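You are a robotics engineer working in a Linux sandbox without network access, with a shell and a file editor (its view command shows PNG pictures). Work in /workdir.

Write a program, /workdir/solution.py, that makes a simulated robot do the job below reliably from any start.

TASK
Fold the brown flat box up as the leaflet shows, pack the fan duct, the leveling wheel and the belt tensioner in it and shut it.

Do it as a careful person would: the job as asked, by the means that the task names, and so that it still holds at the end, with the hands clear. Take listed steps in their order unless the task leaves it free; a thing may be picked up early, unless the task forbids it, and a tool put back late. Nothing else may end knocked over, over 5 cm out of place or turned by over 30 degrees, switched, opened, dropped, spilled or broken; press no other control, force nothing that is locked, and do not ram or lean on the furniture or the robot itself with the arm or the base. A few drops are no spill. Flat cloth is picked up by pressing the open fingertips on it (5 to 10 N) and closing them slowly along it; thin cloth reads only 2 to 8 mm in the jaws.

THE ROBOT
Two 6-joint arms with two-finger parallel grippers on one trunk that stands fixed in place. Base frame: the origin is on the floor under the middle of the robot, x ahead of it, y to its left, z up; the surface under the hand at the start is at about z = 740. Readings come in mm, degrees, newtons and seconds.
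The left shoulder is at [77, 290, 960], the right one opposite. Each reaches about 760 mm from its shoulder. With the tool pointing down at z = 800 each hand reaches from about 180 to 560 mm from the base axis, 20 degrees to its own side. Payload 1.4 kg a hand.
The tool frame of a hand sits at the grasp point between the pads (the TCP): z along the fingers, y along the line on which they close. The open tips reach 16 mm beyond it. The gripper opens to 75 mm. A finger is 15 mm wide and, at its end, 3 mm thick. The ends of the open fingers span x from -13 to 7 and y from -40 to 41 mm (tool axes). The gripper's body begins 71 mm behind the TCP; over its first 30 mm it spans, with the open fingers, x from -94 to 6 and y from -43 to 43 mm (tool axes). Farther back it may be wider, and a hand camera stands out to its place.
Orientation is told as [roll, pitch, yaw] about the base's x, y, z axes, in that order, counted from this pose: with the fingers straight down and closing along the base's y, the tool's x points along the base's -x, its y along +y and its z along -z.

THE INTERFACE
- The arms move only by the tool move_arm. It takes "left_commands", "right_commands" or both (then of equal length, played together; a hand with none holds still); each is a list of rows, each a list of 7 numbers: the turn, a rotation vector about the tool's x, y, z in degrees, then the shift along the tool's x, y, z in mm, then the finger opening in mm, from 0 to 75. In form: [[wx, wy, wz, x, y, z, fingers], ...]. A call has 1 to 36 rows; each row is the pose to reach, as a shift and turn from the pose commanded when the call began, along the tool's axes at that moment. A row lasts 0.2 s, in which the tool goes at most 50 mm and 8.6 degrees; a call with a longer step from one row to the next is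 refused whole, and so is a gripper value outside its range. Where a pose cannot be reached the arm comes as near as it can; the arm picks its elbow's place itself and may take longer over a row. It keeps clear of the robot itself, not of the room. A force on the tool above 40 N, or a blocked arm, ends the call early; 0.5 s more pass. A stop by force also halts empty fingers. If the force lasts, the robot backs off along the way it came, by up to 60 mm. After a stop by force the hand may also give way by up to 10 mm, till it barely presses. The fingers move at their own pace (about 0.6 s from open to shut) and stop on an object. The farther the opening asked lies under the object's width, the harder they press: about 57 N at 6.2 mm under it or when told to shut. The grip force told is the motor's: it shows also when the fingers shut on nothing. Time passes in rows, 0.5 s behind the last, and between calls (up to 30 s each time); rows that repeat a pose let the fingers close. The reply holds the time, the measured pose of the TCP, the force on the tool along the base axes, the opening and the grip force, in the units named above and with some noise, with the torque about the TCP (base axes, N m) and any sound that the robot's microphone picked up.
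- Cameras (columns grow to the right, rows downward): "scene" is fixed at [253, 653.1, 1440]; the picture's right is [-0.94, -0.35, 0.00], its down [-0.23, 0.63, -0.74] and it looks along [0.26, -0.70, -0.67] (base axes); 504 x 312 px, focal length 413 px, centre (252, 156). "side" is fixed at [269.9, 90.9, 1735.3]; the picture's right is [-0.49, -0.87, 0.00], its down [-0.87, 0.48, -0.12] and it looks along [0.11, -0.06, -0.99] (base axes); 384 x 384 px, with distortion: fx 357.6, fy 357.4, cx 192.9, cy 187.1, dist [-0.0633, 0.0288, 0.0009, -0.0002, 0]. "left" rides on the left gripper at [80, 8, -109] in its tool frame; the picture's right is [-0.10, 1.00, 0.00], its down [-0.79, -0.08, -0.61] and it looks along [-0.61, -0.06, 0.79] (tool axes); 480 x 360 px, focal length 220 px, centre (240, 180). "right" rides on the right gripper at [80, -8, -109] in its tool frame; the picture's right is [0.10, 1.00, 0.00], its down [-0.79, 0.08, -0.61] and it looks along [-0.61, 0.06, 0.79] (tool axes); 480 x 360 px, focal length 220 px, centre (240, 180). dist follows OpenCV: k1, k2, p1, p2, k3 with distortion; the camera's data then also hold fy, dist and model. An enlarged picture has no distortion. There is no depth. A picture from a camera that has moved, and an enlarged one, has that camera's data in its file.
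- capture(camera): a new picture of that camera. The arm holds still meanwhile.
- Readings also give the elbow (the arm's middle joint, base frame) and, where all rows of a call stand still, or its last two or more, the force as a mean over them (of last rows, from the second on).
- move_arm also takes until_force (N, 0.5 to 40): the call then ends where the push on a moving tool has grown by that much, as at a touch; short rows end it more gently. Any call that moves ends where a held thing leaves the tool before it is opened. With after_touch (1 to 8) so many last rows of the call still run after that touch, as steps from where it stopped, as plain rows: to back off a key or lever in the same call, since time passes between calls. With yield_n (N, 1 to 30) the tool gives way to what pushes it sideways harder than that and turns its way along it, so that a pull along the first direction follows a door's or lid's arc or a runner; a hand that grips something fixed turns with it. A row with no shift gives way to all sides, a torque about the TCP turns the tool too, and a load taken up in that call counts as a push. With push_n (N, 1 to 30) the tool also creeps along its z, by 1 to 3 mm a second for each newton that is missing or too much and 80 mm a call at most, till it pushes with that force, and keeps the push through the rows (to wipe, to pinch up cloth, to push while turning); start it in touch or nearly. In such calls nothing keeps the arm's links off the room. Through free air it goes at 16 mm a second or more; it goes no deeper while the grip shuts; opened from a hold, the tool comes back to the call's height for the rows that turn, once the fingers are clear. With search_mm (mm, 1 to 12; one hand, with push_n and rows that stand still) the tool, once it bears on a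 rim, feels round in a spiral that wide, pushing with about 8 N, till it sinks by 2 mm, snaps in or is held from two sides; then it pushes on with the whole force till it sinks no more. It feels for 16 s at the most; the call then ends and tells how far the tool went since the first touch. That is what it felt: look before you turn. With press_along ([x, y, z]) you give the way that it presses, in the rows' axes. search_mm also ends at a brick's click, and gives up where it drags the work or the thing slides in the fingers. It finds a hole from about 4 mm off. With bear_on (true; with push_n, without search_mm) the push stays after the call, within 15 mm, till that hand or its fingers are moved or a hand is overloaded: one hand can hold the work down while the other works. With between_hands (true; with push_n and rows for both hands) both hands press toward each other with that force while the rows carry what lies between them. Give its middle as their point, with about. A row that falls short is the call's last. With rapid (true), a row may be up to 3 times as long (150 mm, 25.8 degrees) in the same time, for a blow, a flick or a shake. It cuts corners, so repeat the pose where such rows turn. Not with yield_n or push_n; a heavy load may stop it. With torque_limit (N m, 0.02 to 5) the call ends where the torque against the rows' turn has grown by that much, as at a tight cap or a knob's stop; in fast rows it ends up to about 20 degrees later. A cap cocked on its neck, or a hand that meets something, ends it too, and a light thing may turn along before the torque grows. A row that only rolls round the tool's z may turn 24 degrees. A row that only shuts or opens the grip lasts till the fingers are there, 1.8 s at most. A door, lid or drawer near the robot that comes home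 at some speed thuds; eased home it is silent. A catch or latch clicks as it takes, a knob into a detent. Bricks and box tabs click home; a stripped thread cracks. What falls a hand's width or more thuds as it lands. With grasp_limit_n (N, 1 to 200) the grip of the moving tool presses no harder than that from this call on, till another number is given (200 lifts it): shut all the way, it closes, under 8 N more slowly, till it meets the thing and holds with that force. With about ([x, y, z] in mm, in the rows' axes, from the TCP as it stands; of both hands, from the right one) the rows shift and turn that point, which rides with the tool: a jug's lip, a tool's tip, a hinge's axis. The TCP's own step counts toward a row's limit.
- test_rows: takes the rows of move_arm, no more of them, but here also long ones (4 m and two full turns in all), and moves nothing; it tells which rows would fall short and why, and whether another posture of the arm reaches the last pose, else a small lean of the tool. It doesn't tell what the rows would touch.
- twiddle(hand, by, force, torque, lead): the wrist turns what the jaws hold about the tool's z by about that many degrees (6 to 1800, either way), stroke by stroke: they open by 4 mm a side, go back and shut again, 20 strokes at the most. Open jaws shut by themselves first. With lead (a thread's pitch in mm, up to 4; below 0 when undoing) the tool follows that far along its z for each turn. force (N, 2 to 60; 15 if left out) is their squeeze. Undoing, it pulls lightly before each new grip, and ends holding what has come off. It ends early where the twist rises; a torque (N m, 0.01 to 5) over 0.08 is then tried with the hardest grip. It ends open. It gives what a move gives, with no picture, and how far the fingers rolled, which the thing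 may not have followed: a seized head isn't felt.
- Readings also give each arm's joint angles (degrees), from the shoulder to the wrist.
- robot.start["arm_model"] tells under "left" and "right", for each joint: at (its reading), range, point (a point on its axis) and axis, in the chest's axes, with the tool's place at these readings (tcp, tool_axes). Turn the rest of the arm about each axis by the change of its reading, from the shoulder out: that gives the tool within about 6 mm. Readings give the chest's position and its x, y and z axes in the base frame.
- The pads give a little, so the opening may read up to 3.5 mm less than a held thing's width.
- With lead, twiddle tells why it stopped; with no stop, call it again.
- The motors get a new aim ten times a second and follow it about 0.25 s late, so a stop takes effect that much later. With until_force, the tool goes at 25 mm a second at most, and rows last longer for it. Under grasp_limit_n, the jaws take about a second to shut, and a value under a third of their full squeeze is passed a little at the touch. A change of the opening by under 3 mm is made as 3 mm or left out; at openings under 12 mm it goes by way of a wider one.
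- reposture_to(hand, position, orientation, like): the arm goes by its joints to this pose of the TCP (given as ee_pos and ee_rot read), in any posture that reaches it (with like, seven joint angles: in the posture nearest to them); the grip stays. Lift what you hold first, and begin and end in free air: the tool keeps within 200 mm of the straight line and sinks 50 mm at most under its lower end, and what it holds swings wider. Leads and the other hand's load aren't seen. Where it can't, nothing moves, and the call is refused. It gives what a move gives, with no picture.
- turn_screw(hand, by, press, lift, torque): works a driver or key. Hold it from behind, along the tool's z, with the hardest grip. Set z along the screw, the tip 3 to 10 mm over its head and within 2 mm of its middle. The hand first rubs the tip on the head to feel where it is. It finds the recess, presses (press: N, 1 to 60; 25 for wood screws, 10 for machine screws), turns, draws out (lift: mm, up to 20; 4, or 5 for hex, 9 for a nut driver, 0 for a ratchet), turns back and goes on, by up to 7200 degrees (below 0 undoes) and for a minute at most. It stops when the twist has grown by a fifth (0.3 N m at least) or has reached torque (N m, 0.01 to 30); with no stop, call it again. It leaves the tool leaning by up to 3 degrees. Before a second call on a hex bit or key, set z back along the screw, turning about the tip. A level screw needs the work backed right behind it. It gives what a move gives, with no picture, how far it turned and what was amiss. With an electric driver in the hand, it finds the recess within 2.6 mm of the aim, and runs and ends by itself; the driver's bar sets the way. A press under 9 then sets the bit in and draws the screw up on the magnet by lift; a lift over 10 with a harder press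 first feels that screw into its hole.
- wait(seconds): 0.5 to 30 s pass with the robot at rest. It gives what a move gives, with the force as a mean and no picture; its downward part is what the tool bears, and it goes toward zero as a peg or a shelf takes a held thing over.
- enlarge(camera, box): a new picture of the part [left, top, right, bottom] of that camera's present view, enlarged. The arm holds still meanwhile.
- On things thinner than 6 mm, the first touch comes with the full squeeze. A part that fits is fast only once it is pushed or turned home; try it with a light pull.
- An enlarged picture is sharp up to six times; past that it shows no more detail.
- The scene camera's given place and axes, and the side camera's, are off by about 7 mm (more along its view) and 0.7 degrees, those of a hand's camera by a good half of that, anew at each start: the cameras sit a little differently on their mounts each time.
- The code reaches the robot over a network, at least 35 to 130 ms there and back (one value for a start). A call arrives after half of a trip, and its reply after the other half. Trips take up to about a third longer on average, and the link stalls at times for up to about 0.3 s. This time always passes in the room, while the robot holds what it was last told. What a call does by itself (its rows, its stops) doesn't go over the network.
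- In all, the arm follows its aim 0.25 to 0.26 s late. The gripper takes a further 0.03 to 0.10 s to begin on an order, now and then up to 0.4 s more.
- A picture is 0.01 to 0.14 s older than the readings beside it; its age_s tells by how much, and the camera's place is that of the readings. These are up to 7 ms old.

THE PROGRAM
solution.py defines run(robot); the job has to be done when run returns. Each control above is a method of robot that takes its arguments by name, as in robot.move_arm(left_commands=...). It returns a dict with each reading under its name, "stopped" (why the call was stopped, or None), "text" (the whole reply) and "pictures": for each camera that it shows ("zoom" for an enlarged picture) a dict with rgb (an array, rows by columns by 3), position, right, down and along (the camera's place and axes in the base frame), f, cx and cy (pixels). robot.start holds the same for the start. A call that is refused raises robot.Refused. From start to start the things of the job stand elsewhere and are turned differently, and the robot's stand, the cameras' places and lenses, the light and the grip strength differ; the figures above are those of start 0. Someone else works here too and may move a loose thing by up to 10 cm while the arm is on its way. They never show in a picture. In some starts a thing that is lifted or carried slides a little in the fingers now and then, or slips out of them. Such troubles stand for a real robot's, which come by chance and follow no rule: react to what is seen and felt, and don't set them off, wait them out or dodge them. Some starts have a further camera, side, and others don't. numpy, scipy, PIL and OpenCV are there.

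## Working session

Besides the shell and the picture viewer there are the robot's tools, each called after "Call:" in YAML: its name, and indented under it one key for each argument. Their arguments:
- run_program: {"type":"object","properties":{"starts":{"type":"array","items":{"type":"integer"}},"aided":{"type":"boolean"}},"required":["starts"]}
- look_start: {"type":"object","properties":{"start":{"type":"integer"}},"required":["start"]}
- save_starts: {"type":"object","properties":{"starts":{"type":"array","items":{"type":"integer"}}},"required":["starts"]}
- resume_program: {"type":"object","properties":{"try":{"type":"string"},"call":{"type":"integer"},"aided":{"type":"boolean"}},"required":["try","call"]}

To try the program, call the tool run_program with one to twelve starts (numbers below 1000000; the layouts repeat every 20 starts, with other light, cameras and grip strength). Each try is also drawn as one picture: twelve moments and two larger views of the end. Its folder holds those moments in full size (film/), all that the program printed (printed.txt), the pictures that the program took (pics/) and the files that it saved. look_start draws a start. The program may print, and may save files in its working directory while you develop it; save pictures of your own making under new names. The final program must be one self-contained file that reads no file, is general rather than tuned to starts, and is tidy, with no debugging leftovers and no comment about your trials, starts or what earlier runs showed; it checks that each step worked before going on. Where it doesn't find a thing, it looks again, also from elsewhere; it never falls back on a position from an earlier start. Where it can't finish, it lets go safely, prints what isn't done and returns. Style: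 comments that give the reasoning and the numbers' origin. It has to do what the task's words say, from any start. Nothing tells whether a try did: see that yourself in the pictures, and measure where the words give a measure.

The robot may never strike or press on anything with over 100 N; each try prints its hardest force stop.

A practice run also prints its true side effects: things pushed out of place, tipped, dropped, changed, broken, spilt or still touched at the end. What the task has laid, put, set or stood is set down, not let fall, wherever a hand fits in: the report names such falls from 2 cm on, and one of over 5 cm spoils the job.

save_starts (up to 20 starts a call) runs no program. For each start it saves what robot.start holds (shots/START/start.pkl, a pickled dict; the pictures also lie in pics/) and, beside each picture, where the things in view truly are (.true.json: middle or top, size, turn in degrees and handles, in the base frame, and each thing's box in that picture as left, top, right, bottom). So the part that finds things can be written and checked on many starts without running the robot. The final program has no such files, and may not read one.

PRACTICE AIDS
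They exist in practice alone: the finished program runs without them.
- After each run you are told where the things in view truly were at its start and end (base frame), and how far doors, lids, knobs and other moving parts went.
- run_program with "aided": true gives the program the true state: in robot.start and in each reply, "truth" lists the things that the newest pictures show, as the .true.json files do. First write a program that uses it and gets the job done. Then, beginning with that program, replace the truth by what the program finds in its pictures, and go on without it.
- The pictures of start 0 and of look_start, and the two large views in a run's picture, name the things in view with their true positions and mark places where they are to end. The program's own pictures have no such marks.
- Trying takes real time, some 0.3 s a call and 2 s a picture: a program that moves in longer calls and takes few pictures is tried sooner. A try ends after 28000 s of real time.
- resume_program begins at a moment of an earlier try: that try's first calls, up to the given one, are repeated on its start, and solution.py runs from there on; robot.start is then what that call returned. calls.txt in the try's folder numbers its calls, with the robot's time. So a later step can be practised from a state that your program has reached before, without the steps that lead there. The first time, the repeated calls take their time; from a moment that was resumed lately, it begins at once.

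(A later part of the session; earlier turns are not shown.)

```bash
cd /workdir; cat src/c_box.py src/d_eyes.py
```

```text
# ---------------------------------------------------------------- the box
# Box frame: origin on the table under the middle of the bottom, x toward the lid, z up.
# The outlines (mm) were measured in close pictures of the flat blank.

CARD = 3.0
SCOOP = 7.0         # height of a fingertip that slips under a raised edge; any lower, it may jam on the table


def both_halves(half):
    return half + [(x, -y) for x, y in half[::-1]]


def blank():
    """name: (parent, point on the crease, direction from the crease to the free edge, outline)."""
    panels = {
        'bottom': (None, (0, 0), (1, 0), both_halves([(-66.5, 81.5), (66.5, 81.5)])),
        'front wall': ('bottom', (-66.5, 0), (-1, 0), both_halves([(-109.7, 83), (-66.5, 83)])),
        'wall top': ('front wall', (-109.7, 0), (-1, 0), both_halves([(-116.2, 79), (-109.7, 79)])),
        'inner wall': ('wall top', (-116.2, 0), (-1, 0), both_halves(
            [(-158, 28), (-160.5, 28), (-160.5, 61), (-158, 61), (-158, 77), (-116.2, 79)])),
        'back wall': ('bottom', (66.5, 0), (1, 0), both_halves([(66.5, 81.5), (110, 81.5)])),
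        'lid': ('back wall', (110, 0), (1, 0), both_halves([(110, 77), (233, 77)])),
        'lid flap': ('lid', (233, 0), (1, 0), both_halves([(233, 71.5), (268, 60)])),
    }
    for hand, s in zip(HANDS, (1, -1)):
        def mirrored(*points):
            return [(x, s * y) for x, y in points][::s]
        side = hand + ' side'
        panels[side] = ('bottom', (0, s * 81.5), (0, s), mirrored((-63, 81.5), (-63, 125), (63.3, 125), (63.3, 81.5)))
        panels[hand + ' front ear'] = (side, (-63, s * 104), (-1, 0), mirrored(
            (-119.5, 85), (-119.5, 113), (-101.5, 123), (-63, 123), (-63, 85)))
        panels[hand + ' back ear'] = (side, (63.3, s * 104), (1, 0), mirrored(
            (63.3, 85), (63.3, 123), (95, 123), (114, 112), (114, 85)))
        panels[hand + ' lid wing'] = ('lid', (171.5, s * 77), (0, s), mirrored(
            (117, 77), (124, 92), (138, 104), (156, 111.5), (213.5, 111.5), (226, 77)))
    return panels


PANELS = blank()
CREASES = [name for name in PANELS if name != 'bottom']


def crease_frame(name):
    """In the flat blank: origin on the crease, x toward the free edge, z out of the inner face."""
    _, point, out, _ = PANELS[name]
    return pose([*point, CARD / 2], frame(Z, [*out, 0]))


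CREASE_FRAME = {name: crease_frame(name) for name in PANELS}


def folded(angles):
    """For each panel, the motion from its place in the flat blank to its place at these angles."""
    motion = {'bottom': np.eye(4)}
    for name in CREASES:
        C = CREASE_FRAME[name]
        motion[name] = motion[PANELS[name][0]] @ C @ pose(R=turn(-Y * angles.get(name, 0.0))) @ inv(C)
    return motion


def panel_frame(name, angles):
    """The crease frame of a panel, carried along to where the panel stands at these angles."""
    return folded(angles)[name] @ CREASE_FRAME[name]




def bending(crease, angles, panel, r, off, moment):
    """A point r along a panel and off behind it, and the force there that gives the crease this moment (N mm)."""
    point = apply(panel_frame(panel, angles), [r, 0, -off])
    C = panel_frame(crease, angles)
    axis, radius = -C[:3, 1], point - C[:3, 3]
    radius -= axis * (radius @ axis)
    return point, moment * np.cross(axis, radius) / (radius @ radius)


def bearing(crease, angles, panel, edge, r, R, moment):
    """Tip, axes and force of a finger that bends a crease from behind a panel, with its tip r along the panel.

    A finger that stands steeper than the panel bears on the panel's edge instead of with its tip.
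    """
    P = panel_frame(panel, angles)
    out, _, inward = -R[:, 2] @ P[:3, :3]
    slope = np.clip(inward / max(out, 0.1) + 0.17, 0, 1)        # 0.17 is the finger's own taper
    force = bending(crease, angles, panel, np.interp(slope, [0, 0.2], [r, edge]), 0, moment)[1]
    force -= P[:3, 0] * np.linalg.norm(force) * slope * 0.6
    tip = apply(P, [r, 0, -4 - (edge - r) * slope])
    tip[2] = max(tip[2], SCOOP)
    return tip, R, force


# ---------------------------------------------------------------- seeing the box

SLOTS = [[(-63.5, y), (-58.5, y), (-58.5, y + 35), (-63.5, y + 35)] for y in (27, -62)]
BROWN = 0.45            # log(red/blue) of the card, over that of the table, under any light


def solid(points):
    """The planes (outward normal, offset) of the convex body round these points."""
    return np.unique(ConvexHull(points).equations.round(6), axis=0)


def block(x, y, z):
    return [(a, b, c) for a in x for b in y for c in z]


def hand_solids(gap, margin):
    """Fingers, body, camera and wrist in the tool frame, grown by a margin."""
    fingers = [block((-5, 7), (s * gap / 2, s * (gap / 2 + 3)), (TIP,))
               + block((-50, 7), (s * gap / 2, s * (gap / 2 + 9)), (-14,))
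               + block((-95, 7), (s * gap / 2, s * (gap / 2 + 28)), (-58, -72)) for s in (1, -1)]
    rest = [block((-95, 7), (-52, 52), (-66, -135)), block((0, 100), (-30, 30), (-89, -135)),
            block((-86, -2), (-42, 42), (-135, -290))]
    return [solid(part) - [0, 0, 0, margin] for part in fingers + rest]


def moved(planes, T):
    return planes @ inv(T)


def cast(eye, rays, solids):
    """For each ray and solid, how far along the ray it is met (inf where it is missed)."""
    planes = np.vstack(solids)
    firsts = np.cumsum([0] + [len(s) for s in solids[:-1]])
    slope = rays @ planes[:, :3].T + 1e-9
    t = -(planes[:, :3] @ eye + planes[:, 3]) / slope
    enter = np.maximum.reduceat(np.where(slope < 0, t, 0), firsts, axis=1)
    leave = np.minimum.reduceat(np.where(slope > 0, t, np.inf), firsts, axis=1)
    return np.where(enter < leave, enter, np.inf)


def rim_points():
    """Rows of (panel, x, y, outward x, outward y) every 5 mm along all outlines of the blank."""
    rows = []
    outlines = [(k, PANELS[name][3], 1) for k, name in enumerate(PANELS)] + [(0, slot, -1) for slot in SLOTS]
    for k, outline, outward in outlines:
        corners = np.array(outline, float)
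        outward *= np.sign(cv2.contourArea(np.float32(corners), True))
        for a, b in zip(corners, np.roll(corners, -1, 0)):
            n = int(round(np.linalg.norm(b - a) / 5 - 0.2))
            along = unit(b - a)
            rows += [(k, *(a + (b - a) * (i + 0.5) / n), outward * along[1], -outward * along[0]) for i in range(n)]
    return np.array(rows)


RIM = rim_points()
RIM_PANEL = RIM[:, 0].astype(int)
SOLIDS = [solid([(x, y, z) for x, y in PANELS[name][3] for z in (0, CARD)]) for name in PANELS]


def rim_at(angles, inset=0):
    """The rim points, so many mm in from the edges, in the box frame."""
    motions = np.array(list(folded(angles).values()))[RIM_PANEL]
    return (motions[:, :3, :2] @ (RIM[:, 1:3] - inset * RIM[:, 3:])[..., None])[..., 0] + motions[:, :3, 3]


def hangs_on(name, crease):
    return name is not None and (name == crease or hangs_on(PANELS[name][0], crease))


HANGS = np.array([[hangs_on(name, crease) for crease in CREASES] for name in PANELS])


def camera_pose(data):
    return pose(data['position'], frame(data['along'], data['right']))


def table_colour(data):
    """The table's log colour. It fills most of a first picture, and no large thing there is richer in blue."""
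    pixels = np.log(cv2.blur(data['rgb'], (5, 5)).reshape(-1, 3) + 6.0)
    return np.median(pixels[pixels[:, 2] > np.percentile(pixels[:, 2], 70)], axis=0)


class Picture:
    """A hand camera's picture in log colours over the table's, and how the hands stood when it was taken."""

    def __init__(self, data, hand, hands, mount, white):
        self.hand, self.rgb = hand, data['rgb']
        self.f, self.centre = data['f'], np.array([data['cx'], data['cy']]) - 0.5
        self.readings = {h: (camera_pose(data) @ inv(mount) if h == hand else hands.read(h),
                             hands.arm[h].sway(hands.joints(h))) for h in HANDS}
        self.level = np.log(cv2.GaussianBlur(np.float32(self.rgb), (0, 0), 0.6) + 6) - np.float32(white)
        self.light = self.level[..., 1]
        self.brown = self.level[..., 0] - self.level[..., 2]
        hue, self.saturation, _ = cv2.split(cv2.cvtColor(cv2.GaussianBlur(np.exp(self.level), (0, 0), 0.7), cv2.COLOR_RGB2HSV))
        self.hue = (hue + 60) % 360 - 60
        self.solids = {h: hand_solids(hands.gap(h), 3 if h == hand else 12) for h in HANDS}
        del self.solids[hand][3:]       # a camera sees neither itself nor its wrist

    def project(self, camera, points):
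        p = apply(inv(camera), points)
        return self.centre + self.f * p[..., :2] / np.maximum(p[..., 2:], 1), p[..., 2]

    def rays(self, camera, pixels):
        """Directions through the pixels, of unit length along the camera's axis."""
        return np.c_[(pixels - self.centre) / self.f, np.ones(len(pixels))] @ camera[:3, :3].T

    def ground(self, camera, pixels, height):
        """The points at this height over the table that the pixels show."""
        rays = self.rays(camera, pixels)
        return camera[:3, 3] + rays * (TABLE + height - camera[2, 3]) / np.minimum(rays[:, 2:], -0.01)

    def holds(self, pixels, margin):
        return ((pixels > margin) & (pixels < np.array(self.light.shape[::-1]) - 1 - margin)).all(-1)


def steps_along(image, pixels, normals, reach):
    """By how much the image falls, from 2 pixels before to 2 pixels after, at each half pixel of each normal."""
    way = np.arange(-reach, reach + 0.25, 0.5)[None, :, None] * normals[:, None]
    profiles = sum(cv2.remap(image, np.float32((pixels + aside * normals[:, ::-1] * [1, -1])[:, None] + way), None,
                             cv2.INTER_LINEAR, borderMode=cv2.BORDER_REPLICATE) for aside in (-2, 0, 2))
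    kernel = np.float32([[1, 1, 1, 1, 0, -1, -1, -1, -1]]) / 12
    return cv2.filter2D(profiles, -1, kernel, borderType=cv2.BORDER_REPLICATE)


def edge_offsets(picture, pixels, normals, outline, reach):
    """How far along each normal the nearest fitting edge lies (inf: none within reach).

    The card's outline is a fall in brown; an edge in front of more card is only a change of light.
    """
    if not len(pixels):
        return np.zeros(0)
    brown = steps_along(picture.brown, pixels, normals, reach + 3) / (0.4 * BROWN)
    light = np.abs(steps_along(picture.light, pixels, normals, reach + 3)) / 0.15
    strength = np.where(outline[:, None], brown, light)
    before, here, after = strength[:, 5:-7], strength[:, 6:-6], strength[:, 7:-5]
    places = np.arange(-reach, reach + 0.25, 0.5) + (after - before) / np.maximum(2 * here - before - after, 1e-6) / 4
    places[(here < 1) | (here < before) | (here <= after)] = np.inf
    return places[np.arange(len(places)), np.abs(places).argmin(1)]


def renewed(belief, indices, values, doubts):
    """A belief (state, covariance) in which these entries start afresh."""
    state, spread = belief[0].copy(), belief[1].copy()
    state[indices] = values
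    spread[indices] = spread[:, indices] = 0
    spread[indices, indices] = np.square(doubts)
    return state, spread


Fit = namedtuple('Fit', 'score found share surprise belief flaws')


class Eyes:
    """A Kalman filter on the card's edges in the hand cameras' pictures.

    Its state is the box's place (x, y, yaw), the angle of each crease, and for each hand the errors by which
    it truly lies off its readings (see Arm.sway). So a look also tells how to put a finger where it is meant.
    """
    BOX = np.arange(3)
    ANGLE = {name: 3 + k for k, name in enumerate(CREASES)}
    ERROR = {h: 3 + len(CREASES) + 15 * i + np.arange(15) for i, h in enumerate(HANDS)}

    def __init__(self, robot, hands):
        self.robot, self.hands = robot, hands
        self.state = np.zeros(self.ERROR['right'][-1] + 1)
        self.spread = np.diag(np.r_[[0.3] * (3 + len(CREASES)), [1, 1, 1.5, 4, 3, 3, 10, 8, 5, *[0.5] * 6] * 2] ** 2)
        self.locked, self.pictures = set(), []
        first = robot.start['pictures']
        self.white = {h: table_colour(first[h]) for h in HANDS}
        self.given_mount = {h: inv(hands.read(h)) @ camera_pose(first[h]) for h in HANDS}
        self.mount = dict(self.given_mount)
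        for h in HANDS:
            # Where the hands start, their errors all but cancel at the TCP (to some 4 mm).
            own, shift = np.ix_(self.ERROR[h], self.ERROR[h]), hands.arm[h].sway(hands.joints(h))[:3]
            self.spread[own] = np.linalg.inv(np.linalg.inv(self.spread[own]) + shift.T @ shift / 4 ** 2)

    def box(self):
        return on_table(*self.state[self.BOX])

    def angles(self):
        return {name: self.state[k] for name, k in self.ANGLE.items()}

    def expect(self, indices, values, doubts):
        self.state, self.spread = renewed((self.state, self.spread), indices, values, doubts)

    def lock(self, angles):
        """These creases keep these angles from now on."""
        self.expect([self.ANGLE[name] for name in angles], list(angles.values()), 1)
        self.locked = set(angles)

    def true(self, hand, reading, state):
        T, sway = reading
        error = sway @ state[self.ERROR[hand]]
        return pose(T[:3, 3] + error[:3], turn(error[3:]) @ T[:3, :3])

    def tool(self, hand):
        """Where the tool truly is."""
        return self.true(hand, (self.hands.read(hand), self.hands.arm[hand].sway(self.hands.joints(hand))), self.state)

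    def reading_for(self, hand, T):
        """What the arm must read for the tool to be truly at T."""
        arm, reading = self.hands.arm[hand], T
        for _ in range(2):
            error = arm.sway(arm.posture(reading)) @ self.state[self.ERROR[hand]]
            reading = pose(T[:3, 3] - error[:3], turn(-error[3:]) @ T[:3, :3])
        return reading

    def camera(self, picture, state):
        return self.true(picture.hand, picture.readings[picture.hand], state) @ self.mount[picture.hand]

    def hands_in(self, picture, state):
        return [moved(s, self.true(h, picture.readings[h], state)) for h in HANDS for s in picture.solids[h]]

    def snap(self, *hands):
        self.pictures = [Picture(self.robot.capture(camera=h)['pictures'][h], h, self.hands, self.given_mount[h],
                                 self.white[h]) for h in hands]
        return self.pictures

    def calibrate(self, hand):
        """Shift the camera on its mount so that the wide open fingertips lie where it shows them.

        This needs a bright background; tells whether it had one.
        """
        picture, mount = self.snap(hand)[0], self.given_mount[hand]
        tips, seen = np.array([[6, s * 39.4, 15.5] for s in (1, -1)]), []
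        for left, top in np.int32(picture.project(mount, tips)[0]) - 25:
            window = cv2.resize(picture.rgb[top:top + 50, left:left + 50, 1], None, fx=4, fy=4,
                                interpolation=cv2.INTER_CUBIC)
            dark = window < np.mean(np.percentile(window, (3, 60)))
            labels = cv2.connectedComponents(np.uint8(dark))[1]
            rows, columns = np.nonzero(labels == np.argmax(np.bincount(labels[-1], dark[-1])))
            seen.append([left + (columns[rows < rows.min() + 8].mean() + 0.5) / 4 - 0.5, top + rows.min() / 4 - 0.5])

        def misfit(shift):
            return np.r_[(picture.project(pose(shift) @ mount, tips)[0] - seen).ravel(), shift / 8]
        found = least_squares(misfit, np.zeros(3))
        if found.cost < 5:
            self.mount[hand] = pose(found.x) @ mount
        return found.cost < 5

    def edges(self, picture, state):
        """The card's edges that the picture should show.

        Gives their pixels and normals, whether they are outline, and how each entry of the state shifts them.
        """
        box, camera = on_table(*state[self.BOX]), self.camera(picture, state)
        motions = np.array([box @ M for M in folded({name: state[k] for name, k in self.ANGLE.items()}).values()])
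        M = motions[RIM_PANEL]
        middle = (M[:, :3, :2] @ RIM[:, 1:3, None])[..., 0] + M[:, :3, 3] + M[:, :3, 2] * CARD / 2
        pixels, depth = picture.project(camera, middle)
        keep = picture.holds(pixels, 5) & (depth > 30)
        rim, panel, M, middle = RIM[keep], RIM_PANEL[keep], M[keep], middle[keep]
        outward = (M[:, :3, :2] @ rim[:, 3:, None])[..., 0]
        # The plane through the eye and the edge; its normal points off the card.
        across = np.cross(middle - camera[:3, 3], np.cross(M[:, :3, 2], outward))
        across *= np.sign(np.sum(across * outward, 1, keepdims=True) + 1e-9)
        across /= np.linalg.norm(across @ camera[:3, :2], axis=1, keepdims=True)
        normals = across @ camera[:3, :2]
        # Of the card's two faces, the one that stands out farther makes the edge.
        points = middle + M[:, :3, 2] * CARD / 2 * np.sign(np.sum(across * M[:, :3, 2], 1, keepdims=True))
        pixels, depth = picture.project(camera, points)
        card = [moved(s, T) for s, T in zip(SOLIDS, motions)]
        met = cast(camera[:3, 3], picture.rays(camera, pixels + 2.5 * normals), card + self.hands_in(picture, state))
        met[np.arange(len(panel)), panel] = np.inf
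        behind = met[:, :len(card)].min(1) - depth
        keep = np.isinf(met[:, len(card):]).all(1) & (behind > 10)
        panel, points, across = panel[keep], points[keep], across[keep] * picture.f / depth[keep, None]

        def twist(T):
            return np.radians(np.cross(points - T[:3, 3], across))
        slopes = np.zeros((len(points), len(state)))
        slopes[:, self.BOX] = np.c_[across[:, :2], twist(box)[:, 2]]
        for k, name in enumerate(CREASES):
            C = motions[k + 1] @ CREASE_FRAME[name]
            slopes[:, self.ANGLE[name]] = HANGS[panel, k] * (twist(C) @ -C[:3, 1])
        reading = picture.readings[picture.hand]
        slopes[:, self.ERROR[picture.hand]] = -np.c_[across, twist(self.true(picture.hand, reading, state))] @ reading[1]
        return pixels[keep], normals[keep], np.isinf(behind[keep]), slopes

    def fit(self, pictures, belief):
        """Gauss-Newton steps from a belief, with a narrowing search (pixels) for the edges."""
        state, prior = belief[0], np.linalg.inv(belief[1])
        for reach in (30, 24, 18, 12, 8, 6, 4, 3, 3):
            weight, pull, hits, kinds = prior.copy(), prior @ (belief[0] - state), [], []
            for picture in pictures:
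                pixels, normals, outline, slopes = self.edges(picture, state)
                off = np.minimum(edge_offsets(picture, pixels, normals, outline, reach), 999)
                # Inner edges are easily mistaken for one another, so they count little and only at the end.
                w = np.where(outline, 1, 0.25 * (reach <= 4)) / (1 + (2.5 * off / reach) ** 2) ** 2 / (3 + reach ** 2 / 10)
                weight += (slopes.T * w) @ slopes
                pull += slopes.T @ (w * off)
                hits, kinds = np.r_[hits, np.abs(off) < 2], np.r_[kinds, outline]
            state = state + np.linalg.solve(weight, pull)
        surprise = (state - belief[0]) @ prior @ (state - belief[0])
        score = np.sum(np.where(kinds, 2 * hits - 1, 0.75 * hits - 0.25)) - surprise / 4
        flaws = np.sum(np.where(hits, -0.3, np.where(kinds, 1, 0.4))) + surprise / 2
        return Fit(score, hits @ kinds, hits @ kinds / max(kinds.sum(), 1), surprise, (state, np.linalg.inv(weight)), flaws)

    def best_fit(self, pictures, belief, cases):
        """The fit of the case with the fewest flaws. The first case is the likeliest, so it has a start of five."""
        fits = [self.fit(pictures, renewed(belief, [self.ANGLE[name] for name in case], list(case.values()), 8))
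                for case in cases]
        return min(fits, key=lambda fit: fit.flaws - 5 * (fit is fits[0]))

    def search(self, pictures, angles, mm, deg):
        """The places within mm and deg of the last where most card falls on brown and least on the table."""
        spots = rim_at(angles, 8)[::6]
        steps = np.arange(-mm, mm + 1, 12)
        grid = np.array([(*(self.state[:2] + [a, b]), TABLE) for a in steps for b in steps])
        yaws = self.state[2] + np.arange(-deg, deg, 6)
        votes = np.zeros((len(yaws), len(grid)))
        for picture in pictures:
            card = (picture.brown > BROWN / 2) & (picture.light > -1.2)
            ballot = np.pad(np.where(card, 1, np.where(picture.light > -0.5, -3, 0)), 1)
            camera = self.camera(picture, self.state)
            for k, yaw in enumerate(yaws):
                pixels = picture.project(camera, grid[:, None] + spots @ rot(Z, yaw).T)[0] + 1.5
                column, row = np.clip(pixels, 0, np.array(ballot.shape[::-1]) - 1).astype(int).transpose(2, 0, 1)
                votes[k] += ballot[row, column].sum(1)
        places = []
        for _ in range(4):
            k, i = np.unravel_index(votes.argmax(), votes.shape)
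            places.append([*grid[i, :2], yaws[k]])
            alike = np.abs((yaws - yaws[k] + 180) % 360 - 180) < deg / 4, np.linalg.norm(grid - grid[i], axis=1) < mm / 3
            votes[np.ix_(*alike)] = -np.inf
        return places

    def look(self, hands, cases=({},), slack=1.0, stray=(132, 48)):
        """Take pictures and bring the state up to date; tells whether they show the box.

        cases are the angles that the creases just worked on may have, the likeliest first. slack is how far
        (mm) the box may have slid under the hands, and stray how far (mm, degrees) it is sought if it is gone.
        """
        pictures = self.snap(*hands)
        drift = np.zeros(len(self.state))
        drift[self.BOX] = slack, slack, slack / 2.5
        for name, k in self.ANGLE.items():
            drift[k] = 0 if name in self.locked else 0.2 + 0.015 * abs(self.state[k])     # folded card creeps
        for h in hands:
            # The errors at the tool come of play and load, and half of them are new at each pose.
            passing = self.ERROR[h][9:]
            self.state[passing] /= 2
            self.spread[passing] /= 2
            self.spread[:, passing] /= 2
            drift[passing] = np.repeat([2.2, 0.45], 3) * (1 + np.linalg.norm(self.hands.last[h + '_force']) / 15)
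        self.spread += np.diag(drift ** 2)
        belief = self.state, self.spread
        best = self.best_fit(pictures, belief, cases)
        if best.share < 0.75 or best.found < 25 or best.surprise > 40:
            places = [self.state[self.BOX]] + self.search(pictures, {**self.angles(), **cases[0]}, *stray)
            others = [self.best_fit(pictures, renewed(belief, self.BOX, place, [15, 15, 6]), cases) for place in places]
            other = max(others, key=lambda fit: fit.score)
            best = other if other.score > best.score + 5 else best
        if best.share < 0.6 or best.found < 25:
            return False
        self.state, self.spread = best.belief
        return True
```

```bash
cd /workdir; cat src/e_parts.py src/f_worker.py
```

```text
# ---------------------------------------------------------------- seeing the parts
# A part is told by its colour (red and blue are log colours over green), and placed by its shape: the corners,
# in mm, of the convex body round it, measured in close pictures. It is gripped at `grip`, which is in that frame,
# and is set down in the box at `berth`: clear of the walls by 10 mm and more, where the lid's wings and flap go.

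Part = namedtuple('Part', 'colour shape grip berth')
PARTS = {
    'fan duct': Part((160, 200, 0.14),
                     block((-21.5, 3.3), (-23.3, 23.3), (0, 19)) + block((21.5,), (-13, 13), (0, 19)),
                     (-8, 0), (24, 35, 0)),
    'leveling wheel': Part((-25, 14, 0.2),
                           [(*(22.5 * np.array(cos_sin(a))), z) for a in range(0, 360, 15) for z in (0, 18)],
                           (0, 0), (22, -33, -30)),
    'belt tensioner': Part((39, 62, 0.33),
                           block((-12, 12), (-27, 27), (0, 18)),
                           (0, 0), (-21, 0, 0)),
}
COMPASS = np.array([cos_sin(a) for a in range(0, 360, 15)])


def within_work(points):
    """Whether points lie on the part of the table that the arms work on."""
    return (points[..., 0] > 180) & (points[..., 0] < 720) & (np.abs(points[..., 1]) < 420)


def part_mask(picture, name):
    low, high, least = PARTS[name].colour
    mask = (picture.hue > low) & (picture.hue < high) & (picture.saturation > least) & (picture.light > -2.2)
    return cv2.medianBlur(np.uint8(mask), 3)


def part_in(eyes, picture, name):
    """The pose of a part's underside, and whether all of it is in view; None if the picture does not show it."""
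    part, camera = PARTS[name], eyes.camera(picture, eyes.state)
    mask = part_mask(picture, name)
    count, labels = cv2.connectedComponents(cv2.dilate(mask, np.ones((7, 7))))
    blobs = []
    for k in range(1, count):
        pixels = np.argwhere((labels == k) & (mask > 0))[:, ::-1]
        middle = picture.ground(camera, pixels.mean(0, keepdims=True), 15)[0]
        area = len(pixels) * (picture.project(camera, middle)[1] / picture.f) ** 2
        if within_work(middle) and 200 < area < 4000:       # mm2; the parts show 700 to 2300
            blobs.append((area, pixels, middle))
    if not blobs:
        return None
    _, pixels, middle = max(blobs, key=lambda blob: blob[0])
    # The shape is fitted to how far the blob reaches each way, but for the ways in which it may be cut off.
    reach = pixels @ COMPASS.T
    beyond = pixels[reach.argmax(0)] + 3 * COMPASS
    hidden = np.isfinite(cast(camera[:3, 3], picture.rays(camera, beyond), eyes.hands_in(picture, eyes.state))).any(1)
    free = picture.holds(beyond, 1) & ~hidden

    def placed(v):
        return pose([*v[:2], TABLE + 3.5], rot(Z, v[2]))        # the tray's floor is 4 mm high, the card 3 mm

    def misfit(v):
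        shown = picture.project(camera, apply(placed(v), part.shape))[0] @ COMPASS.T
        return np.r_[(shown.max(0) - reach.max(0))[free], (v[:2] - middle[:2]) / 20]
    fits = [least_squares(misfit, [*middle[:2], yaw], loss='soft_l1') for yaw in range(0, 360, 60)]
    return placed(min(fits, key=lambda fit: fit.cost).x), free.mean() > 0.85


def tray_in(eyes, picture, near):
    """Points (x, y) all over the dark tray round this place, as far as the picture shows it."""
    camera = eyes.camera(picture, eyes.state)
    rows, columns = np.mgrid[2:picture.light.shape[0]:4, 2:picture.light.shape[1]:4]
    pixels = np.c_[columns.ravel(), rows.ravel()]
    points = picture.ground(camera, pixels, 5)[:, :2]
    off = np.linalg.norm(points - near, axis=1)
    dark = (picture.light[rows, columns] < -0.48) & (picture.brown[rows, columns] < BROWN / 2)
    dark = dark.ravel() & (off < 200)
    dark &= np.isinf(cast(camera[:3, 3], picture.rays(camera, pixels), eyes.hands_in(picture, eyes.state))).all(1)
    dark = cv2.morphologyEx(np.uint8(dark).reshape(rows.shape), cv2.MORPH_OPEN, np.ones((3, 3)))
    labels = cv2.connectedComponents(dark)[1].ravel()
    return points[np.isin(labels, labels[(off < 70) & (labels > 0)])]


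# ---------------------------------------------------------------- working on the box

PARKS = {'left': pose([290, 420, 975], DOWN), 'right': pose([330, -170, 950], DOWN)}
NO_FORCE = (0, 0, 0)

# The room on the table (box frame) that the card and the fingers round it need while the box is flat, while its
# front lies flat, while that is folded over, and after that. The tray must stay outside it.
FLAT_ROOM = both_halves([(-162, 82), (-120, 127), (-20, 150), (40, 150), (215, 115), (270, 62)])
FRONT_ROOM = both_halves([(-174, 25), (-162, 82), (275, 115)])
WALL_ROOM = both_halves([(-112, 85), (275, 115)])
BOX_ROOM = both_halves([(-85, 95), (110, 95)])


class Worker:
    """Puts fingers where they are meant to be on the box, moves the box about, looks, and tries again."""

    def __init__(self, robot):
        self.hands = Hands(robot)
        self.eyes = Eyes(robot, self.hands)
        self.go, self.wait, self.angles = self.hands.go, self.hands.wait, self.eyes.angles
        self.cases = [{}]       # the angles that the step under way may leave behind
        self.held = None        # the left tool's pose on the box while it holds it by a wall
        self.tray = self.first_tray = np.zeros((0, 2))
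        self.places = {}        # where each part was last seen

    # ---- hands

    def at(self, hand, T, gap, force=NO_FORCE, box=None):
        """The row that truly brings the tool to the pose T of the box frame, where it pushes with this force."""
        box = self.eyes.box() if box is None else box
        return self.hands.arm[hand].pushing(self.eyes.reading_for(hand, box @ T), box[:3, :3] @ force), gap

    def aim(self, hand, tip, R, force=NO_FORCE, gap=0.0, finger=0):
        """Like at, for a fingertip: that on the tool's +y side (finger=1), the other (-1) or their middle (0)."""
        return self.at(hand, tip_at(tip - R[:, 1] * finger * gap / 2, R), gap, force)

    def tip(self, hand, finger=0):
        return apply(inv(self.eyes.box()) @ self.eyes.tool(hand), [0, finger * self.hands.gap(hand) / 2, TIP])

    def steer(self, hand, legs, gain, trim=NO_FORCE, **options):
        """Play legs of aims (tip, R, force, gap, finger); each makes up for a share of the last one's miss."""
        for leg in legs:
            self.go({hand: [self.aim(hand, np.add(tip, trim), *more) for tip, *more in leg]}, **options)
            trim = trim + gain * (leg[-1][0] - self.tip(hand, *leg[-1][4:]))
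            trim *= 25 / max(np.linalg.norm(trim), 25)
        return trim

    def holder(self, hand, spot, toward, lean, yaw):
        """Rows for a hand that holds the card down with its shut fingers: by height, press and sideways push."""
        def row(z, press=0.0, push=NO_FORCE):
            return self.aim(hand, [*spot, z], leaning(toward, lean, yaw), push - press * Z)
        return row

    @staticmethod
    def landing(row, press, z=CARD):
        """The way down to the height z, by row(z, press). The last of it is slow: 50 mm/s strikes with 40 N.

        The press grows only in touch, for in the air it would throw the soft arm off.
        """
        return [row(z + up) for up in (20, 15, 11, 7, 3.5, 0)] + [
            row(z, n) for n in (1.5, 3, 4.5, 6, 9, 13, 18) if n < press] + [row(z, press)]

    def travel(self, **goals):
        """Take hands to rows through the air, with their tips 45 mm over the parts and over any card near by."""
        rim = apply(self.eyes.box(), rim_at(self.angles()))

        def level(spot):
            off = np.maximum(np.linalg.norm(rim[:, :2] - spot, axis=1) - 110, 0)       # a hand is 110 mm in radius
            return max((rim[:, 2] - off).max(), TABLE + 30) + 45 + TIP
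        self.go({h: self.hands.way_to(h, goal, level) for h, goal in goals.items()}, mm=45, deg=8)
        for hand in goals:
            self.hands.anchor(hand)

    def park(self, hand):
        if any(apart(self.hands.command[hand][0], PARKS[hand]) > 10):
            self.travel(**{hand: (PARKS[hand], 75)})

    def let_go(self):
        """Open the fingers a little and draw them back along themselves."""
        self.held = None
        for hand in HANDS:
            T, gap = self.hands.read(hand), min(self.hands.gap(hand) + 20, 75)
            with suppress(Snag):
                self.go({hand: [(T, gap), (T, gap), (backed(T, 55), gap)]}, grasp_limit_n=200)

    # ---- eyes

    def look(self, hands=HANDS, slack=1.0):
        if not self.eyes.look(hands, self.cases, slack):
            raise Snag('the box is not where it was')
        self.cases = [{}]

    def approach(self, **aims):
        """Bring hands to the rows that their functions give, and look from there till they are truly there."""
        before = self.eyes.box()
        for _ in range(3):
            goals = {h: aim() for h, aim in aims.items()}
            self.travel(**goals)
            self.look(list(aims))
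            if any(apart(before, self.eyes.box()) > [30, 12]):
                raise Snag('the box has moved')
            if all(all(apart(goals[h][0], aim()[0]) < [9, 5]) for h, aim in aims.items()):
                break

    def find_box(self, stray=(168, 60)):
        """Look for the box from above where it last was, and then from elsewhere."""
        self.park('right')
        x, y = np.clip(self.eyes.box()[:2, 3], [320, 130], [420, 330])
        for dx, dy in ((-40, 0), (-40, 140), (50, -30), (-70, 60)):
            self.travel(left=(pose([x + dx, y + dy, 980], DOWN), 75))
            if self.eyes.look(HANDS, self.cases, 10, stray):
                self.cases = [{}]
                return
        raise Trouble('the box is nowhere to be seen')

    def find_part(self, name):
        """Look for a part in the last pictures, and then from several places along the table."""
        for spot in (None, (330, -170), (400, -60), (300, 20), (380, -300)):
            if spot:
                self.park('left')
                self.travel(right=(pose([*spot, 950], DOWN), 75))
                self.eyes.snap('right')
            for picture in self.eyes.pictures[::-1]:
                found = part_in(self.eyes, picture, name)
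                if found:
                    self.places[name] = found[0]
                    return
        raise Trouble(f'the {name} is nowhere to be seen')

    def survey(self):
        """Calibrate the cameras by the fingertips, and find the blank, the parts and their tray."""
        for hand in HANDS:
            for x, y in ((290, 250), (270, 330), (350, 400), (0, 0)):
                if self.eyes.calibrate(hand) or not x:
                    break
                self.travel(**{hand: (pose([x, SIDE[hand] * y, 950], DOWN), 75)})
        self.eyes.expect(Eyes.BOX, [360, 130, 0], 1)        # the middle of the search, which spans the arms' reach
        self.find_box(stray=(252, 180))
        for name in PARTS:
            self.find_part(name)
        near = np.mean([T[:2, 3] for T in self.places.values()], axis=0)
        self.tray = self.first_tray = np.vstack([near, *(tray_in(self.eyes, p, near) for p in self.eyes.pictures)])

    # ---- moving the box

    def crowded(self, box, room, margin):
        planes = ConvexHull(room).equations
        tray = (self.tray - box[:2, 3]) @ box[:2, :2]
        return ((tray @ planes[:, :2].T + planes[:, 2]).max(1) < margin).any()

    def cleared(self, place, room):
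        """This place (x, y, yaw) for the box, moved to the left till the tray is 9 mm outside the room."""
        place = np.array(place, float)
        while self.crowded(on_table(*place), room, 9):
            place[1] += 3
        return place

    def way(self, places, room):
        """The box's places from where it is through these, in quarters, each clear of the tray."""
        way = [self.eyes.state[Eyes.BOX]]
        for place in places:
            way += [self.cleared(step, room) for step in np.linspace(way[-1], place, 5)[1:]]
        return way

    def slide(self, places, room):
        """Slide the box through these places with the left hand, which grips it."""
        way = self.way(places, room)
        try:
            self.go({'left': [self.at('left', self.held, 0, box=on_table(*step)) for step in way[1:]]}, mm=25, deg=6, rest=1)
        finally:
            box = self.eyes.tool('left') @ inv(self.held)
            self.eyes.expect(Eyes.BOX, [*box[:2, 3], way[-1][2] + yaw_of(inv(on_table(*way[-1])) @ box)], [10, 10, 4])

    def drag(self, place, room, press=13):
        """Move the flat blank with a hand pressing on each side; one hand alone slips when it tries to turn it."""
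        # On a turned blank the spot that is nearer to the stand shifts away from it.
        spots = {h: np.array([np.clip(s * self.eyes.state[2], 0, 40), s * (96 if self.angles()[h + ' side'] < 45 else 45), 0])
                 for h, s in SIDE.items()}

        def row(h, z, press=0.0, ahead=np.zeros(3), box=None, lead=0.0):
            """The card rubs on the table with about 0.45 of the press."""
            tip = apply(self.eyes.box() if box is None else box, spots[h] + z * Z) + lead * ahead
            return self.at(h, tip_at(tip, leaning(SIDE[h] * Y, 25)), 0, press * (0.45 * ahead - Z), np.eye(4))

        def pulling(h, before, box, lead=8.0):
            """A fingertip that drags trails its reading by 8 mm."""
            ahead = apply(box, spots[h]) - apply(before, spots[h])
            return row(h, CARD, press, ahead / max(np.linalg.norm(ahead), 3), box, lead)

        def lagging(h):
            ahead = apply(boxes[-1], spots[h]) - apply(boxes[-2], spots[h])
            miss = apply(boxes[-1], spots[h]) - apply(self.eyes.tool(h), TIP * Z)
            return np.clip(8 + miss @ ahead / max(np.linalg.norm(ahead), 3), 0, 25)
        self.approach(**{h: partial(row, h, 70) for h in HANDS})
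        self.go({h: self.landing(partial(row, h), press) for h in HANDS})
        way = self.way([place], room)
        boxes = [on_table(*step) for step in way]
        self.go({h: [pulling(h, *pair) for pair in zip(boxes, boxes[1:])] for h in HANDS}, mm=15, rest=1)
        self.go({h: [pulling(h, *boxes[-2:], 8 + lagging(h))] for h in HANDS}, mm=8, rest=1)      # for a rougher table
        self.eyes.expect(Eyes.BOX, way[-1], [10, 10, 5])
        self.go({h: [row(h, CARD, press), row(h, 8), row(h, 70)] for h in HANDS})
        self.look()

    def take(self, grip):
        """Grip a wall of the box with the left hand."""
        self.approach(left=lambda: self.at('left', backed(grip, 55), 40))
        self.go({'left': [self.at('left', grip, 40), self.at('left', grip, 0)]}, mm=25, rest=2)
        self.held = grip

    def release(self, slack=3.0):
        grip, self.held = self.held, None
        self.go({'left': [(self.hands.command['left'][0], 30)] * 2 + [self.at('left', backed(grip, 65), 30)]}, mm=25)
        self.look(['left'], slack)

    def carry(self, place, room):
        """Move the box by a side wall, and keep hold of it.

        The wrist turns far enough for the left wall up to a yaw of about 100 degrees, and for the right one
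        from 60 on. A box that turns its lid to the robot goes round by a wide way, so the lid clears the stand.
        """
        yaw = self.eyes.state[2]
        if self.held is None and max(yaw, place[2]) < 100:
            wall = panel_frame('left side', self.angles())
            self.take(tip_at(apply(wall, [24, 0, 0]), leaning(Y, 90 - self.angles()['left side'])))
        elif self.held is None:
            self.take(tip_at([-20, -81.5, 20], leaning(Y, 0, 180)))
        round_about = [np.array(via) for via in ((450, 230, 150), (450, 250, 200))
                       if min(yaw, place[2]) + 10 < via[2] < max(yaw, place[2]) - 10]
        self.slide(round_about[::1 if place[2] > yaw else -1] + [place], room)

    def clear_away(self):
        """Park the right hand, and see from there where the tray is now."""
        self.park('right')
        self.tray = np.vstack([self.first_tray, tray_in(self.eyes, self.eyes.snap('right')[0], self.first_tray[0])])

    def move_box(self, place, room):
        """See to it that the box lies free at about this place, where both hands reach what comes next."""
        for _ in range(4):
            box = self.eyes.box()
            there = all(apart(box, on_table(*self.cleared(place, room))) < [22, 9]) and box[0, 3] > place[0] - 12
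            if there and self.held is None and not self.crowded(box, room, 0):
                return
            self.clear_away()
            if min(self.angles()[h + ' side'] for h in HANDS) < 55:
                self.drag(self.cleared(place, room), room)
            else:
                self.carry(self.cleared(place, room), room)
                self.release()
        raise Snag('the box does not get to its place')

    def achieve(self, what, done, step, *where):
        """Do a step, with the box where it needs it, till the pictures show that it has worked."""
        lost = False
        for _ in range(5):
            try:
                if lost:
                    self.let_go()
                    self.find_box()
                    lost = False
                if not done():
                    if where:
                        self.move_box(*where)
                    step()
                if done():
                    return
                print(f'{what}: not yet')
            except Snag as snag:
                print(f'{what}: {snag}')
                lost = True
        raise Trouble(f'could not {what}')
```

```bash
cd /workdir; sed -n 1,260p src/g_job.py
```

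```text
# ---------------------------------------------------------------- the job
# Creases spring back: a fold keeps a third of its angle if that is small, and 0.6 of it if it is large and held
# for some seconds. So each is bent far beyond its mark. A crease yields at about 1.7 N mm for each mm of its
# length; that gives the moments below.

HOLD = 24.0     # N with which one hand keeps the blank from sliding while the other pushes on an edge
LOCKED = {'front wall': 89, 'wall top': 85, 'inner wall': 94,
          'left side': 89, 'right side': 89, 'left front ear': 90, 'right front ear': 90}


class Job(Worker):
    """The steps of the leaflet. Coordinates are in the box frame."""
    seatings = 0
    foothold = -59.5        # the fingers guide the flap in if they stand on the front wall between x = -64 and -55.5

    def outcomes(self, name, angles, *also):
        """Note the angles that a crease may be left at, and the creases that may change a little with it."""
        self.cases = [{name: a, **{other: self.angles()[other] for other in also}} for a in angles]

    # ---- sides

    def start_side(self, other):
        """Give a side crease a first bend, so that a finger gets under its edge.

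        No finger gets under flat card. So this side is held down, and the other hand presses on the opposite
        edge and lifts it by friction: the whole blank hinges up on the held side's crease.
        """
        hand = OTHER[other]
        s, name = SIDE[hand], other + ' side'
        holder = self.holder(other, [0, -s * 96], -s * Y, 25, 0)
        radius = 206 if self.angles()[hand + ' side'] < 45 else 164     # to that side's edge or, if it stands, its foot

        def finger(y, z, force=NO_FORCE):
            return self.aim(hand, [0, s * y, z], leaning(s * Y, 12), np.multiply(force, [1, s, 1]), 50, s)

        def arc(a, press=12):
            (c, n), lift = cos_sin(a), 1 + min(0.12 * a, 2)
            return finger(-86 + radius * c, 1 + radius * n, [0, -press * c - lift * n, -press * n + lift * c])
        self.approach(**{other: lambda: holder(70), hand: lambda: finger(140, 70)})
        self.outcomes(name, (19, 0), hand + ' side', other + ' lid wing')
        self.go({other: self.landing(holder, HOLD), hand: self.landing(lambda z, n=0: finger(138, z, -n * Z), 4, -1)})
        self.go({other: [holder(CARD, HOLD), holder(CARD, HOLD, 4 * s * Y)],
                 hand: [finger(radius - 82, -1, [0, -4, -4]), finger(radius - 86, -1, [0, -12, -4])]}, mm=12)
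        self.go({hand: [arc(a) for a in np.linspace(0, 54, 10)]}, mm=12)
        self.wait(3)
        self.go({hand: [arc(a) for a in (40, 30, 20)] + [arc(12, 3), finger(140, 55)]}, mm=25)
        self.go({other: [holder(8), holder(70)], hand: [finger(140, 70)]})
        self.look(slack=12)

    def side_up(self, hand):
        """Slip the shut fingers under a side, and push it up and far over while the bottom is held."""
        s, other, name = SIDE[hand], OTHER[hand], hand + ' side'
        holder = self.holder(other, [0, -s * 15], -s * Y, 25, 0)

        def finger(y, z):
            return self.aim(hand, [0, s * y, z], leaning(s * Y, 33))

        def arc(a):
            R = leaning(s * Y, np.interp(a, [45, 80, 105, 140], [33, 14, 12, 30]))
            moment = np.clip((a - first) / 14, 0, 1) * np.interp(a, [35, 60, 75, 90], [150, 210, 210, 175])
            return bearing(name, {name: a}, name, 43.5, np.interp(a, [100, 135], [27, 31]), R, moment)
        self.approach(**{other: lambda: holder(70), hand: lambda: finger(140, 70)})
        first = self.angles()[name]
        self.outcomes(name, (80, 55, 25, 5), hand + ' front ear', hand + ' back ear')
        self.go({other: self.landing(holder, HOLD) + [holder(CARD, HOLD, 3 * s * Y)],
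                 hand: [finger(138, z) for z in (30, 30, 26, 22, 18, 14, 10, SCOOP)] + [finger(y, SCOOP) for y in (132, 123, 114)]})
        trim = self.steer(hand, [[arc(a) for a in (min(first + 8, 35), 40, 55, 65, 75)]], 0.8 * Z, mm=10)
        self.steer(hand, [[arc(a) for a in leg] for leg in ((90, 105, 118), (133, 148), (156,))],
                   0.4 * Y + 0.8 * Z, trim, mm=10)
        self.wait(3.5)
        self.go({hand: [finger(70, 30), finger(90, 40), finger(115, 45), finger(115, 70)],
                 other: [holder(CARD, HOLD)]}, mm=25)
        self.go({other: [holder(8), holder(70)]})
        self.look(slack=5)
        if self.angles()[name] < 25:        # the finger did not get under it
            self.start_side(hand)

    # ---- ears

    def ear_in(self, which, end):
        """Sweep an ear round with the side of the shut fingers: the left hand at the back, the right at the front."""
        name, hand = f'{which} {end} ear', 'left' if end == 'back' else 'right'
        if end == 'back':
            holder = self.holder('right', [-48, 15], -X, 32, -90)
        else:
            holder = self.holder('left', [25, 25], X, 25, -90)
        fingers = np.array([[x, y * (2.3 + 0.17 * d), -d] for d in np.linspace(0, 26, 5)
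                            for x in (7, -5 - 1.1 * d) for y in (1, -1)])       # the corners of their last 26 mm

        def arc(a, off=0.0):
            angles = {**self.angles(), name: a}
            inward = panel_frame(name, angles)[:3, 2]
            # The lean off the ear makes up for the fingers' taper. It is less at first, where the stand is near.
            toward = (X * (10 if end == 'back' else -22) - np.interp(a, [0, 40], [6, 12]) * inward) * [1, 1, 0]
            R = leaning(toward, np.linalg.norm(toward), 0 if end == 'back' else SIDE[which] * np.clip(a, 0, 75))
            point, force = bending(name, angles, name, 34, CARD / 2 + off, 0 if off else 55 * np.clip(a / 30, 0, 1))
            corners = fingers @ R.T
            foremost = np.average(corners, axis=0, weights=np.exp(corners @ inward / 2))
            return point - [*foremost[:2], 5], R, force

        def above(a, off):
            tip, R, _ = arc(a, off)
            return self.aim(hand, [*tip[:2], 75], R)
        first = np.clip(self.angles()[name] - 10, 0, 40)
        self.approach(**{OTHER[hand]: lambda: holder(70), hand: lambda: above(first, 12)})
        self.outcomes(name, (84, 50, 10), which + ' side')
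        self.go({OTHER[hand]: self.landing(holder, 14), hand: [above(first, 12), self.aim(hand, *arc(first, 12))]})
        legs = np.linspace(first, 60, 4), (80, 100, 120), (137, 152)
        self.steer(hand, [[arc(a) for a in leg] for leg in legs], 0.6, mm=14)
        self.wait(3)
        self.go({hand: [self.aim(hand, *arc(140, 10)), above(140, 10)],
                 OTHER[hand]: [holder(CARD, 14), holder(8), holder(70)]}, mm=25)
        self.look(slack=3)

    # ---- front

    def front_edge(self):
        return apply(panel_frame('inner wall', self.angles()), [42, 0, -CARD / 2])

    def start_front(self):
        """Press on the inner wall's edge and lift it by friction, so that a finger gets under it afterwards."""
        holder = self.holder('left', [25, 25], X, 25, -90)

        def edge(x, z, push=0.0, lift=0.0):
            return np.array([x, 0, z]), leaning(-X, 12, -90), [push, 0, lift], 50, -1

        def finger(*values):
            return self.aim('right', *edge(*values))
        self.approach(left=lambda: holder(70), right=lambda: finger(-170, 70))
        self.cases = [{'front wall': a / 8, 'wall top': a, 'inner wall': a / 4} for a in (20, 0, 45)]
        self.go({'left': self.landing(holder, HOLD), 'right': self.landing(lambda z, n=0: finger(-169, z, 0, -n), 4, -1)})
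        self.go({'left': [holder(CARD, HOLD), holder(CARD, HOLD, -5 * X)],
                 'right': [finger(-158, -1, 4, -4), finger(-154, -1, 11, -4)]}, mm=12)
        # The edge's own way round the double crease, with a force that turns from pressing on it to lifting it.
        legs = ((-155, 7, 11, 2), (-152, 17, 11, 2), (-147, 28, 10, 2)), ((-140, 38, 9, 0), (-134, 44, 9, -1))
        trim = self.steer('right', [[edge(*v) for v in leg] for leg in legs], 0.6, mm=6)
        for _ in range(5):      # the crease gives way all at once, so the rest goes by small steps
            if self.tip('right', -1)[0] < -130:
                trim = self.steer('right', [[edge(-126, 45, 8, -2)]], 0.4, trim, mm=6)
        self.wait(2.5)
        self.go({'right': [finger(-145, 52), finger(-170, 58), finger(-170, 70)],
                 'left': [holder(CARD, HOLD), holder(8), holder(70)]}, mm=25)
        self.look(slack=5)

    def front_up(self):
        """Pinch the inner wall by its faces, and pull the front wall up by it."""
        holder = self.holder('left', [0, 25], X, 25, -90)

        def outer(x, z, push=0.0):
            return self.aim('right', [x, 0, z], leaning(-X, 33, -90), [push, 0, push / 2], 40, -1)

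        def pinching(a, slope, moment=0.0, gap=0.0, r=20):
            """The front wall at the angle a, and the fingers along the inner wall, which has this slope."""
            angles = {'front wall': a, 'wall top': slope - a}
            force = bending('front wall', angles, 'wall top', 0, 0, moment)[1]
            tip = apply(panel_frame('inner wall', angles), [r, 0, 0])
            return self.aim('right', tip, leaning(-X, 90 - slope, -90), force, gap)
        if self.front_edge()[2] < 10.5:
            return self.start_front()
        self.approach(left=lambda: holder(70), right=lambda: outer(self.front_edge()[0] - 15, 70))
        x, _, z = self.front_edge()
        z, first = max(z - 15, SCOOP), self.angles()['front wall']
        self.cases = [{**{name: self.angles()[name] for name in LOCKED}, 'front wall': a, 'wall top': b, 'inner wall': 4}
                      for a, b in ((52, 20), (30, 30), (3, 40), (3, 20))]
        self.go({'left': self.landing(holder, HOLD) + [holder(CARD, HOLD, -3 * X)],
                 'right': [outer(x - 15, z + up) for up in (23, 23, 19, 15, 11, 7, 3, 0)]
                 + [outer(x - 15 + ahead, z) for ahead in (8, 16, 24)] + [outer(x + 14, z + 2, 2)]})
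        first = max(first, 8)       # the front wall gives elastically
        self.go({'right': [pinching(first, 57, 60, 14), pinching(first, 57, 60)]}, mm=6, rest=3)
        arc = ((25, 75, 150), (40, 88, 220), (60, 92, 300), (80, 92, 350), (92, 94, 380))
        self.go({'right': [pinching(*v) for v in arc if v[0] > first]}, mm=8, deg=4)
        self.wait(3)
        self.go({'right': [pinching(75, 88), pinching(55, 80), pinching(55, 80, gap=36), pinching(55, 80, gap=36, r=65)],
                 'left': [holder(CARD, HOLD)] * 3 + [holder(8)]}, mm=12)
        self.go({'left': [holder(70)], 'right': [outer(-150, 100)]})
        self.look(slack=5)

    def front_over(self):
        """Push the front wall upright, roll the inner wall over the ears, and pinch the two together."""
        holder = self.holder('left', [25, 25], X, 25, -90)

        def finger(x, z, lean, gap=0.0, press=0.0, y=0.0):
            return self.aim('right', [x, y, z], leaning(-X, lean, -90), -press * Z, gap, 1)

        def rising(a):
            load = np.clip((a - first) / 14, 0, 1)
            angles = {'front wall': a, 'wall top': max(bent - 18, 0) + 8 * load, 'inner wall': 8 * load}
            R = leaning(-X, np.interp(a, [30, 70], [33, 20]), -90)
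            return *bearing('front wall', angles, 'inner wall', 42, reach, R, 230 * load), 0, 1

        def rolling(a, gap, lean):
            """One finger rolls the inner wall while the other, opening, stays outside and backs the front wall."""
            P = panel_frame('inner wall', {'front wall': 90, 'wall top': a / 2, 'inner wall': a / 2})
            force = np.maximum(P[:3, 2] * 8 * min(a / 28, 1), [0, -8, -8])
            return apply(P, [28, 0, -2.5]) - [1.5, 0, 1.5], leaning(-X, lean, -90), force, gap, 1
        self.approach(left=lambda: holder(70), right=lambda: finger(-150, 80, 33))
        first, bent = self.angles()['front wall'], self.angles()['wall top'] + self.angles()['inner wall']
        # The more the double crease is bent, the nearer to it the push must be for the front wall to rise.
        reach = np.interp(bent, [30, 60], [26, 8])
        self.cases = [LOCKED] + [{**{name: self.angles()[name] for name in LOCKED}, 'front wall': a, 'wall top': b,
                                  'inner wall': b / 2} for a, b in ((60, 60), (52, 30))]
        hold = self.landing(holder, HOLD) + [holder(CARD, HOLD, -3 * X)]
        if bent > 75:       # it has sprung open again: the outer finger sets the front wall up
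            self.go({'left': hold, 'right': [finger(-71, 95, 30, 40), finger(-71, 53, 30, 40)]}, mm=20)
            trim, legs = NO_FORCE, (((80, 40, 30),), ((110, 36, 14), (120, 36, 8)))
        else:
            self.go({'left': hold, 'right': [self.aim('right', *rising(first - 15))]})
            legs = np.linspace(first, 88, 5)[1:].reshape(2, 2)
            trim = self.steer('right', [[rising(a) for a in leg] for leg in legs], 0.8, mm=10)
            legs = (((25, 0, 20), (40, 10, 20)), ((55, 25, 20), (70, 45, 18)),
                    ((85, 58, 16), (100, 58, 14)), ((110, 45, 12), (120, 36, 8)))
            legs = [leg for leg in ([v for v in leg if v[0] > bent] for leg in legs) if leg]
        y = self.steer('right', [[rolling(*v) for v in leg] for leg in legs], 0.8, trim, mm=8, deg=3, rest=1)[1]
        for row in (finger(-37, 23, 4, 31, 8, y), finger(-37, 13, 2, 31, 2, y)):
            self.go({'right': [row]}, mm=6, deg=3, rest=2)
        # As the pinch eases, the fingers slide down the walls and wipe the tabs into their slots.
        for top in (14, 22, 22):
            if self.hands.clicks < 2:
                self.go({'right': [finger(-56, top, 2, 16, 0, y)]}, mm=6, deg=3, rest=1, grasp_limit_n=200)
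                self.go({'right': [finger(-64, top, 2, 0, 0, y)]}, rest=2)
                for squeeze, z, press in ((25, top, 4), (12, top - 4, 8), (8, 5, 10), (8, 3, 12)):
                    self.go({'right': [finger(-64, z, 2, 0, press, y)]}, mm=6, rest=3, grasp_limit_n=squeeze)
        self.go({'right': [finger(-53, 8, 2, 20, 0, y)]}, rest=2, grasp_limit_n=200)
        self.go({'right': [finger(-48, 15, 2, 30), finger(-48, 85, 2, 30)],
                 'left': [holder(CARD, HOLD), holder(8), holder(70)]}, mm=20)
        self.look(slack=5)

    def seat_tabs(self):
        """Press on the wall's top over both tabs till they click home."""
        def fingers(z, press=0.0):
            return self.aim('left', [-63, 0, z], leaning(X, 0, 180), -press * Z, 75)
        self.park('right')
        self.approach(left=lambda: fingers(100))
        self.cases = [LOCKED, {'front wall': 60, 'wall top': 60, 'inner wall': 30}]
        self.go({'left': self.landing(fingers, 8, 46)}, rest=2)
        for press in (16, 26):
            self.go({'left': [fingers(46, press - 4), fingers(46, press)]}, rest=2)
        self.go({'left': [fingers(52), fingers(110)]})
        self.look(['left'], slack=3)

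    def lock_front(self):
        if self.angles()['front wall'] < 30:
            self.front_up()
        if 30 <= self.angles()['front wall'] < 82:
            self.hands.clicks = self.seatings = 0
            self.front_over()
        if self.angles()['front wall'] >= 82:
            self.seat_tabs()
            self.seatings += 1

    def front_locked(self):
        """The wall stands, and both tabs have clicked; or, unheard, it has stayed up through three seatings."""
        return self.angles()['front wall'] >= 82 and self.seatings >= (1 if self.hands.clicks >= 2 else 3)

    # ---- back wall and lid

    def back_wall_up(self, place):
        """Tip the box up by its front wall, over the back crease: the lid stays on the table and bends up on it."""
```

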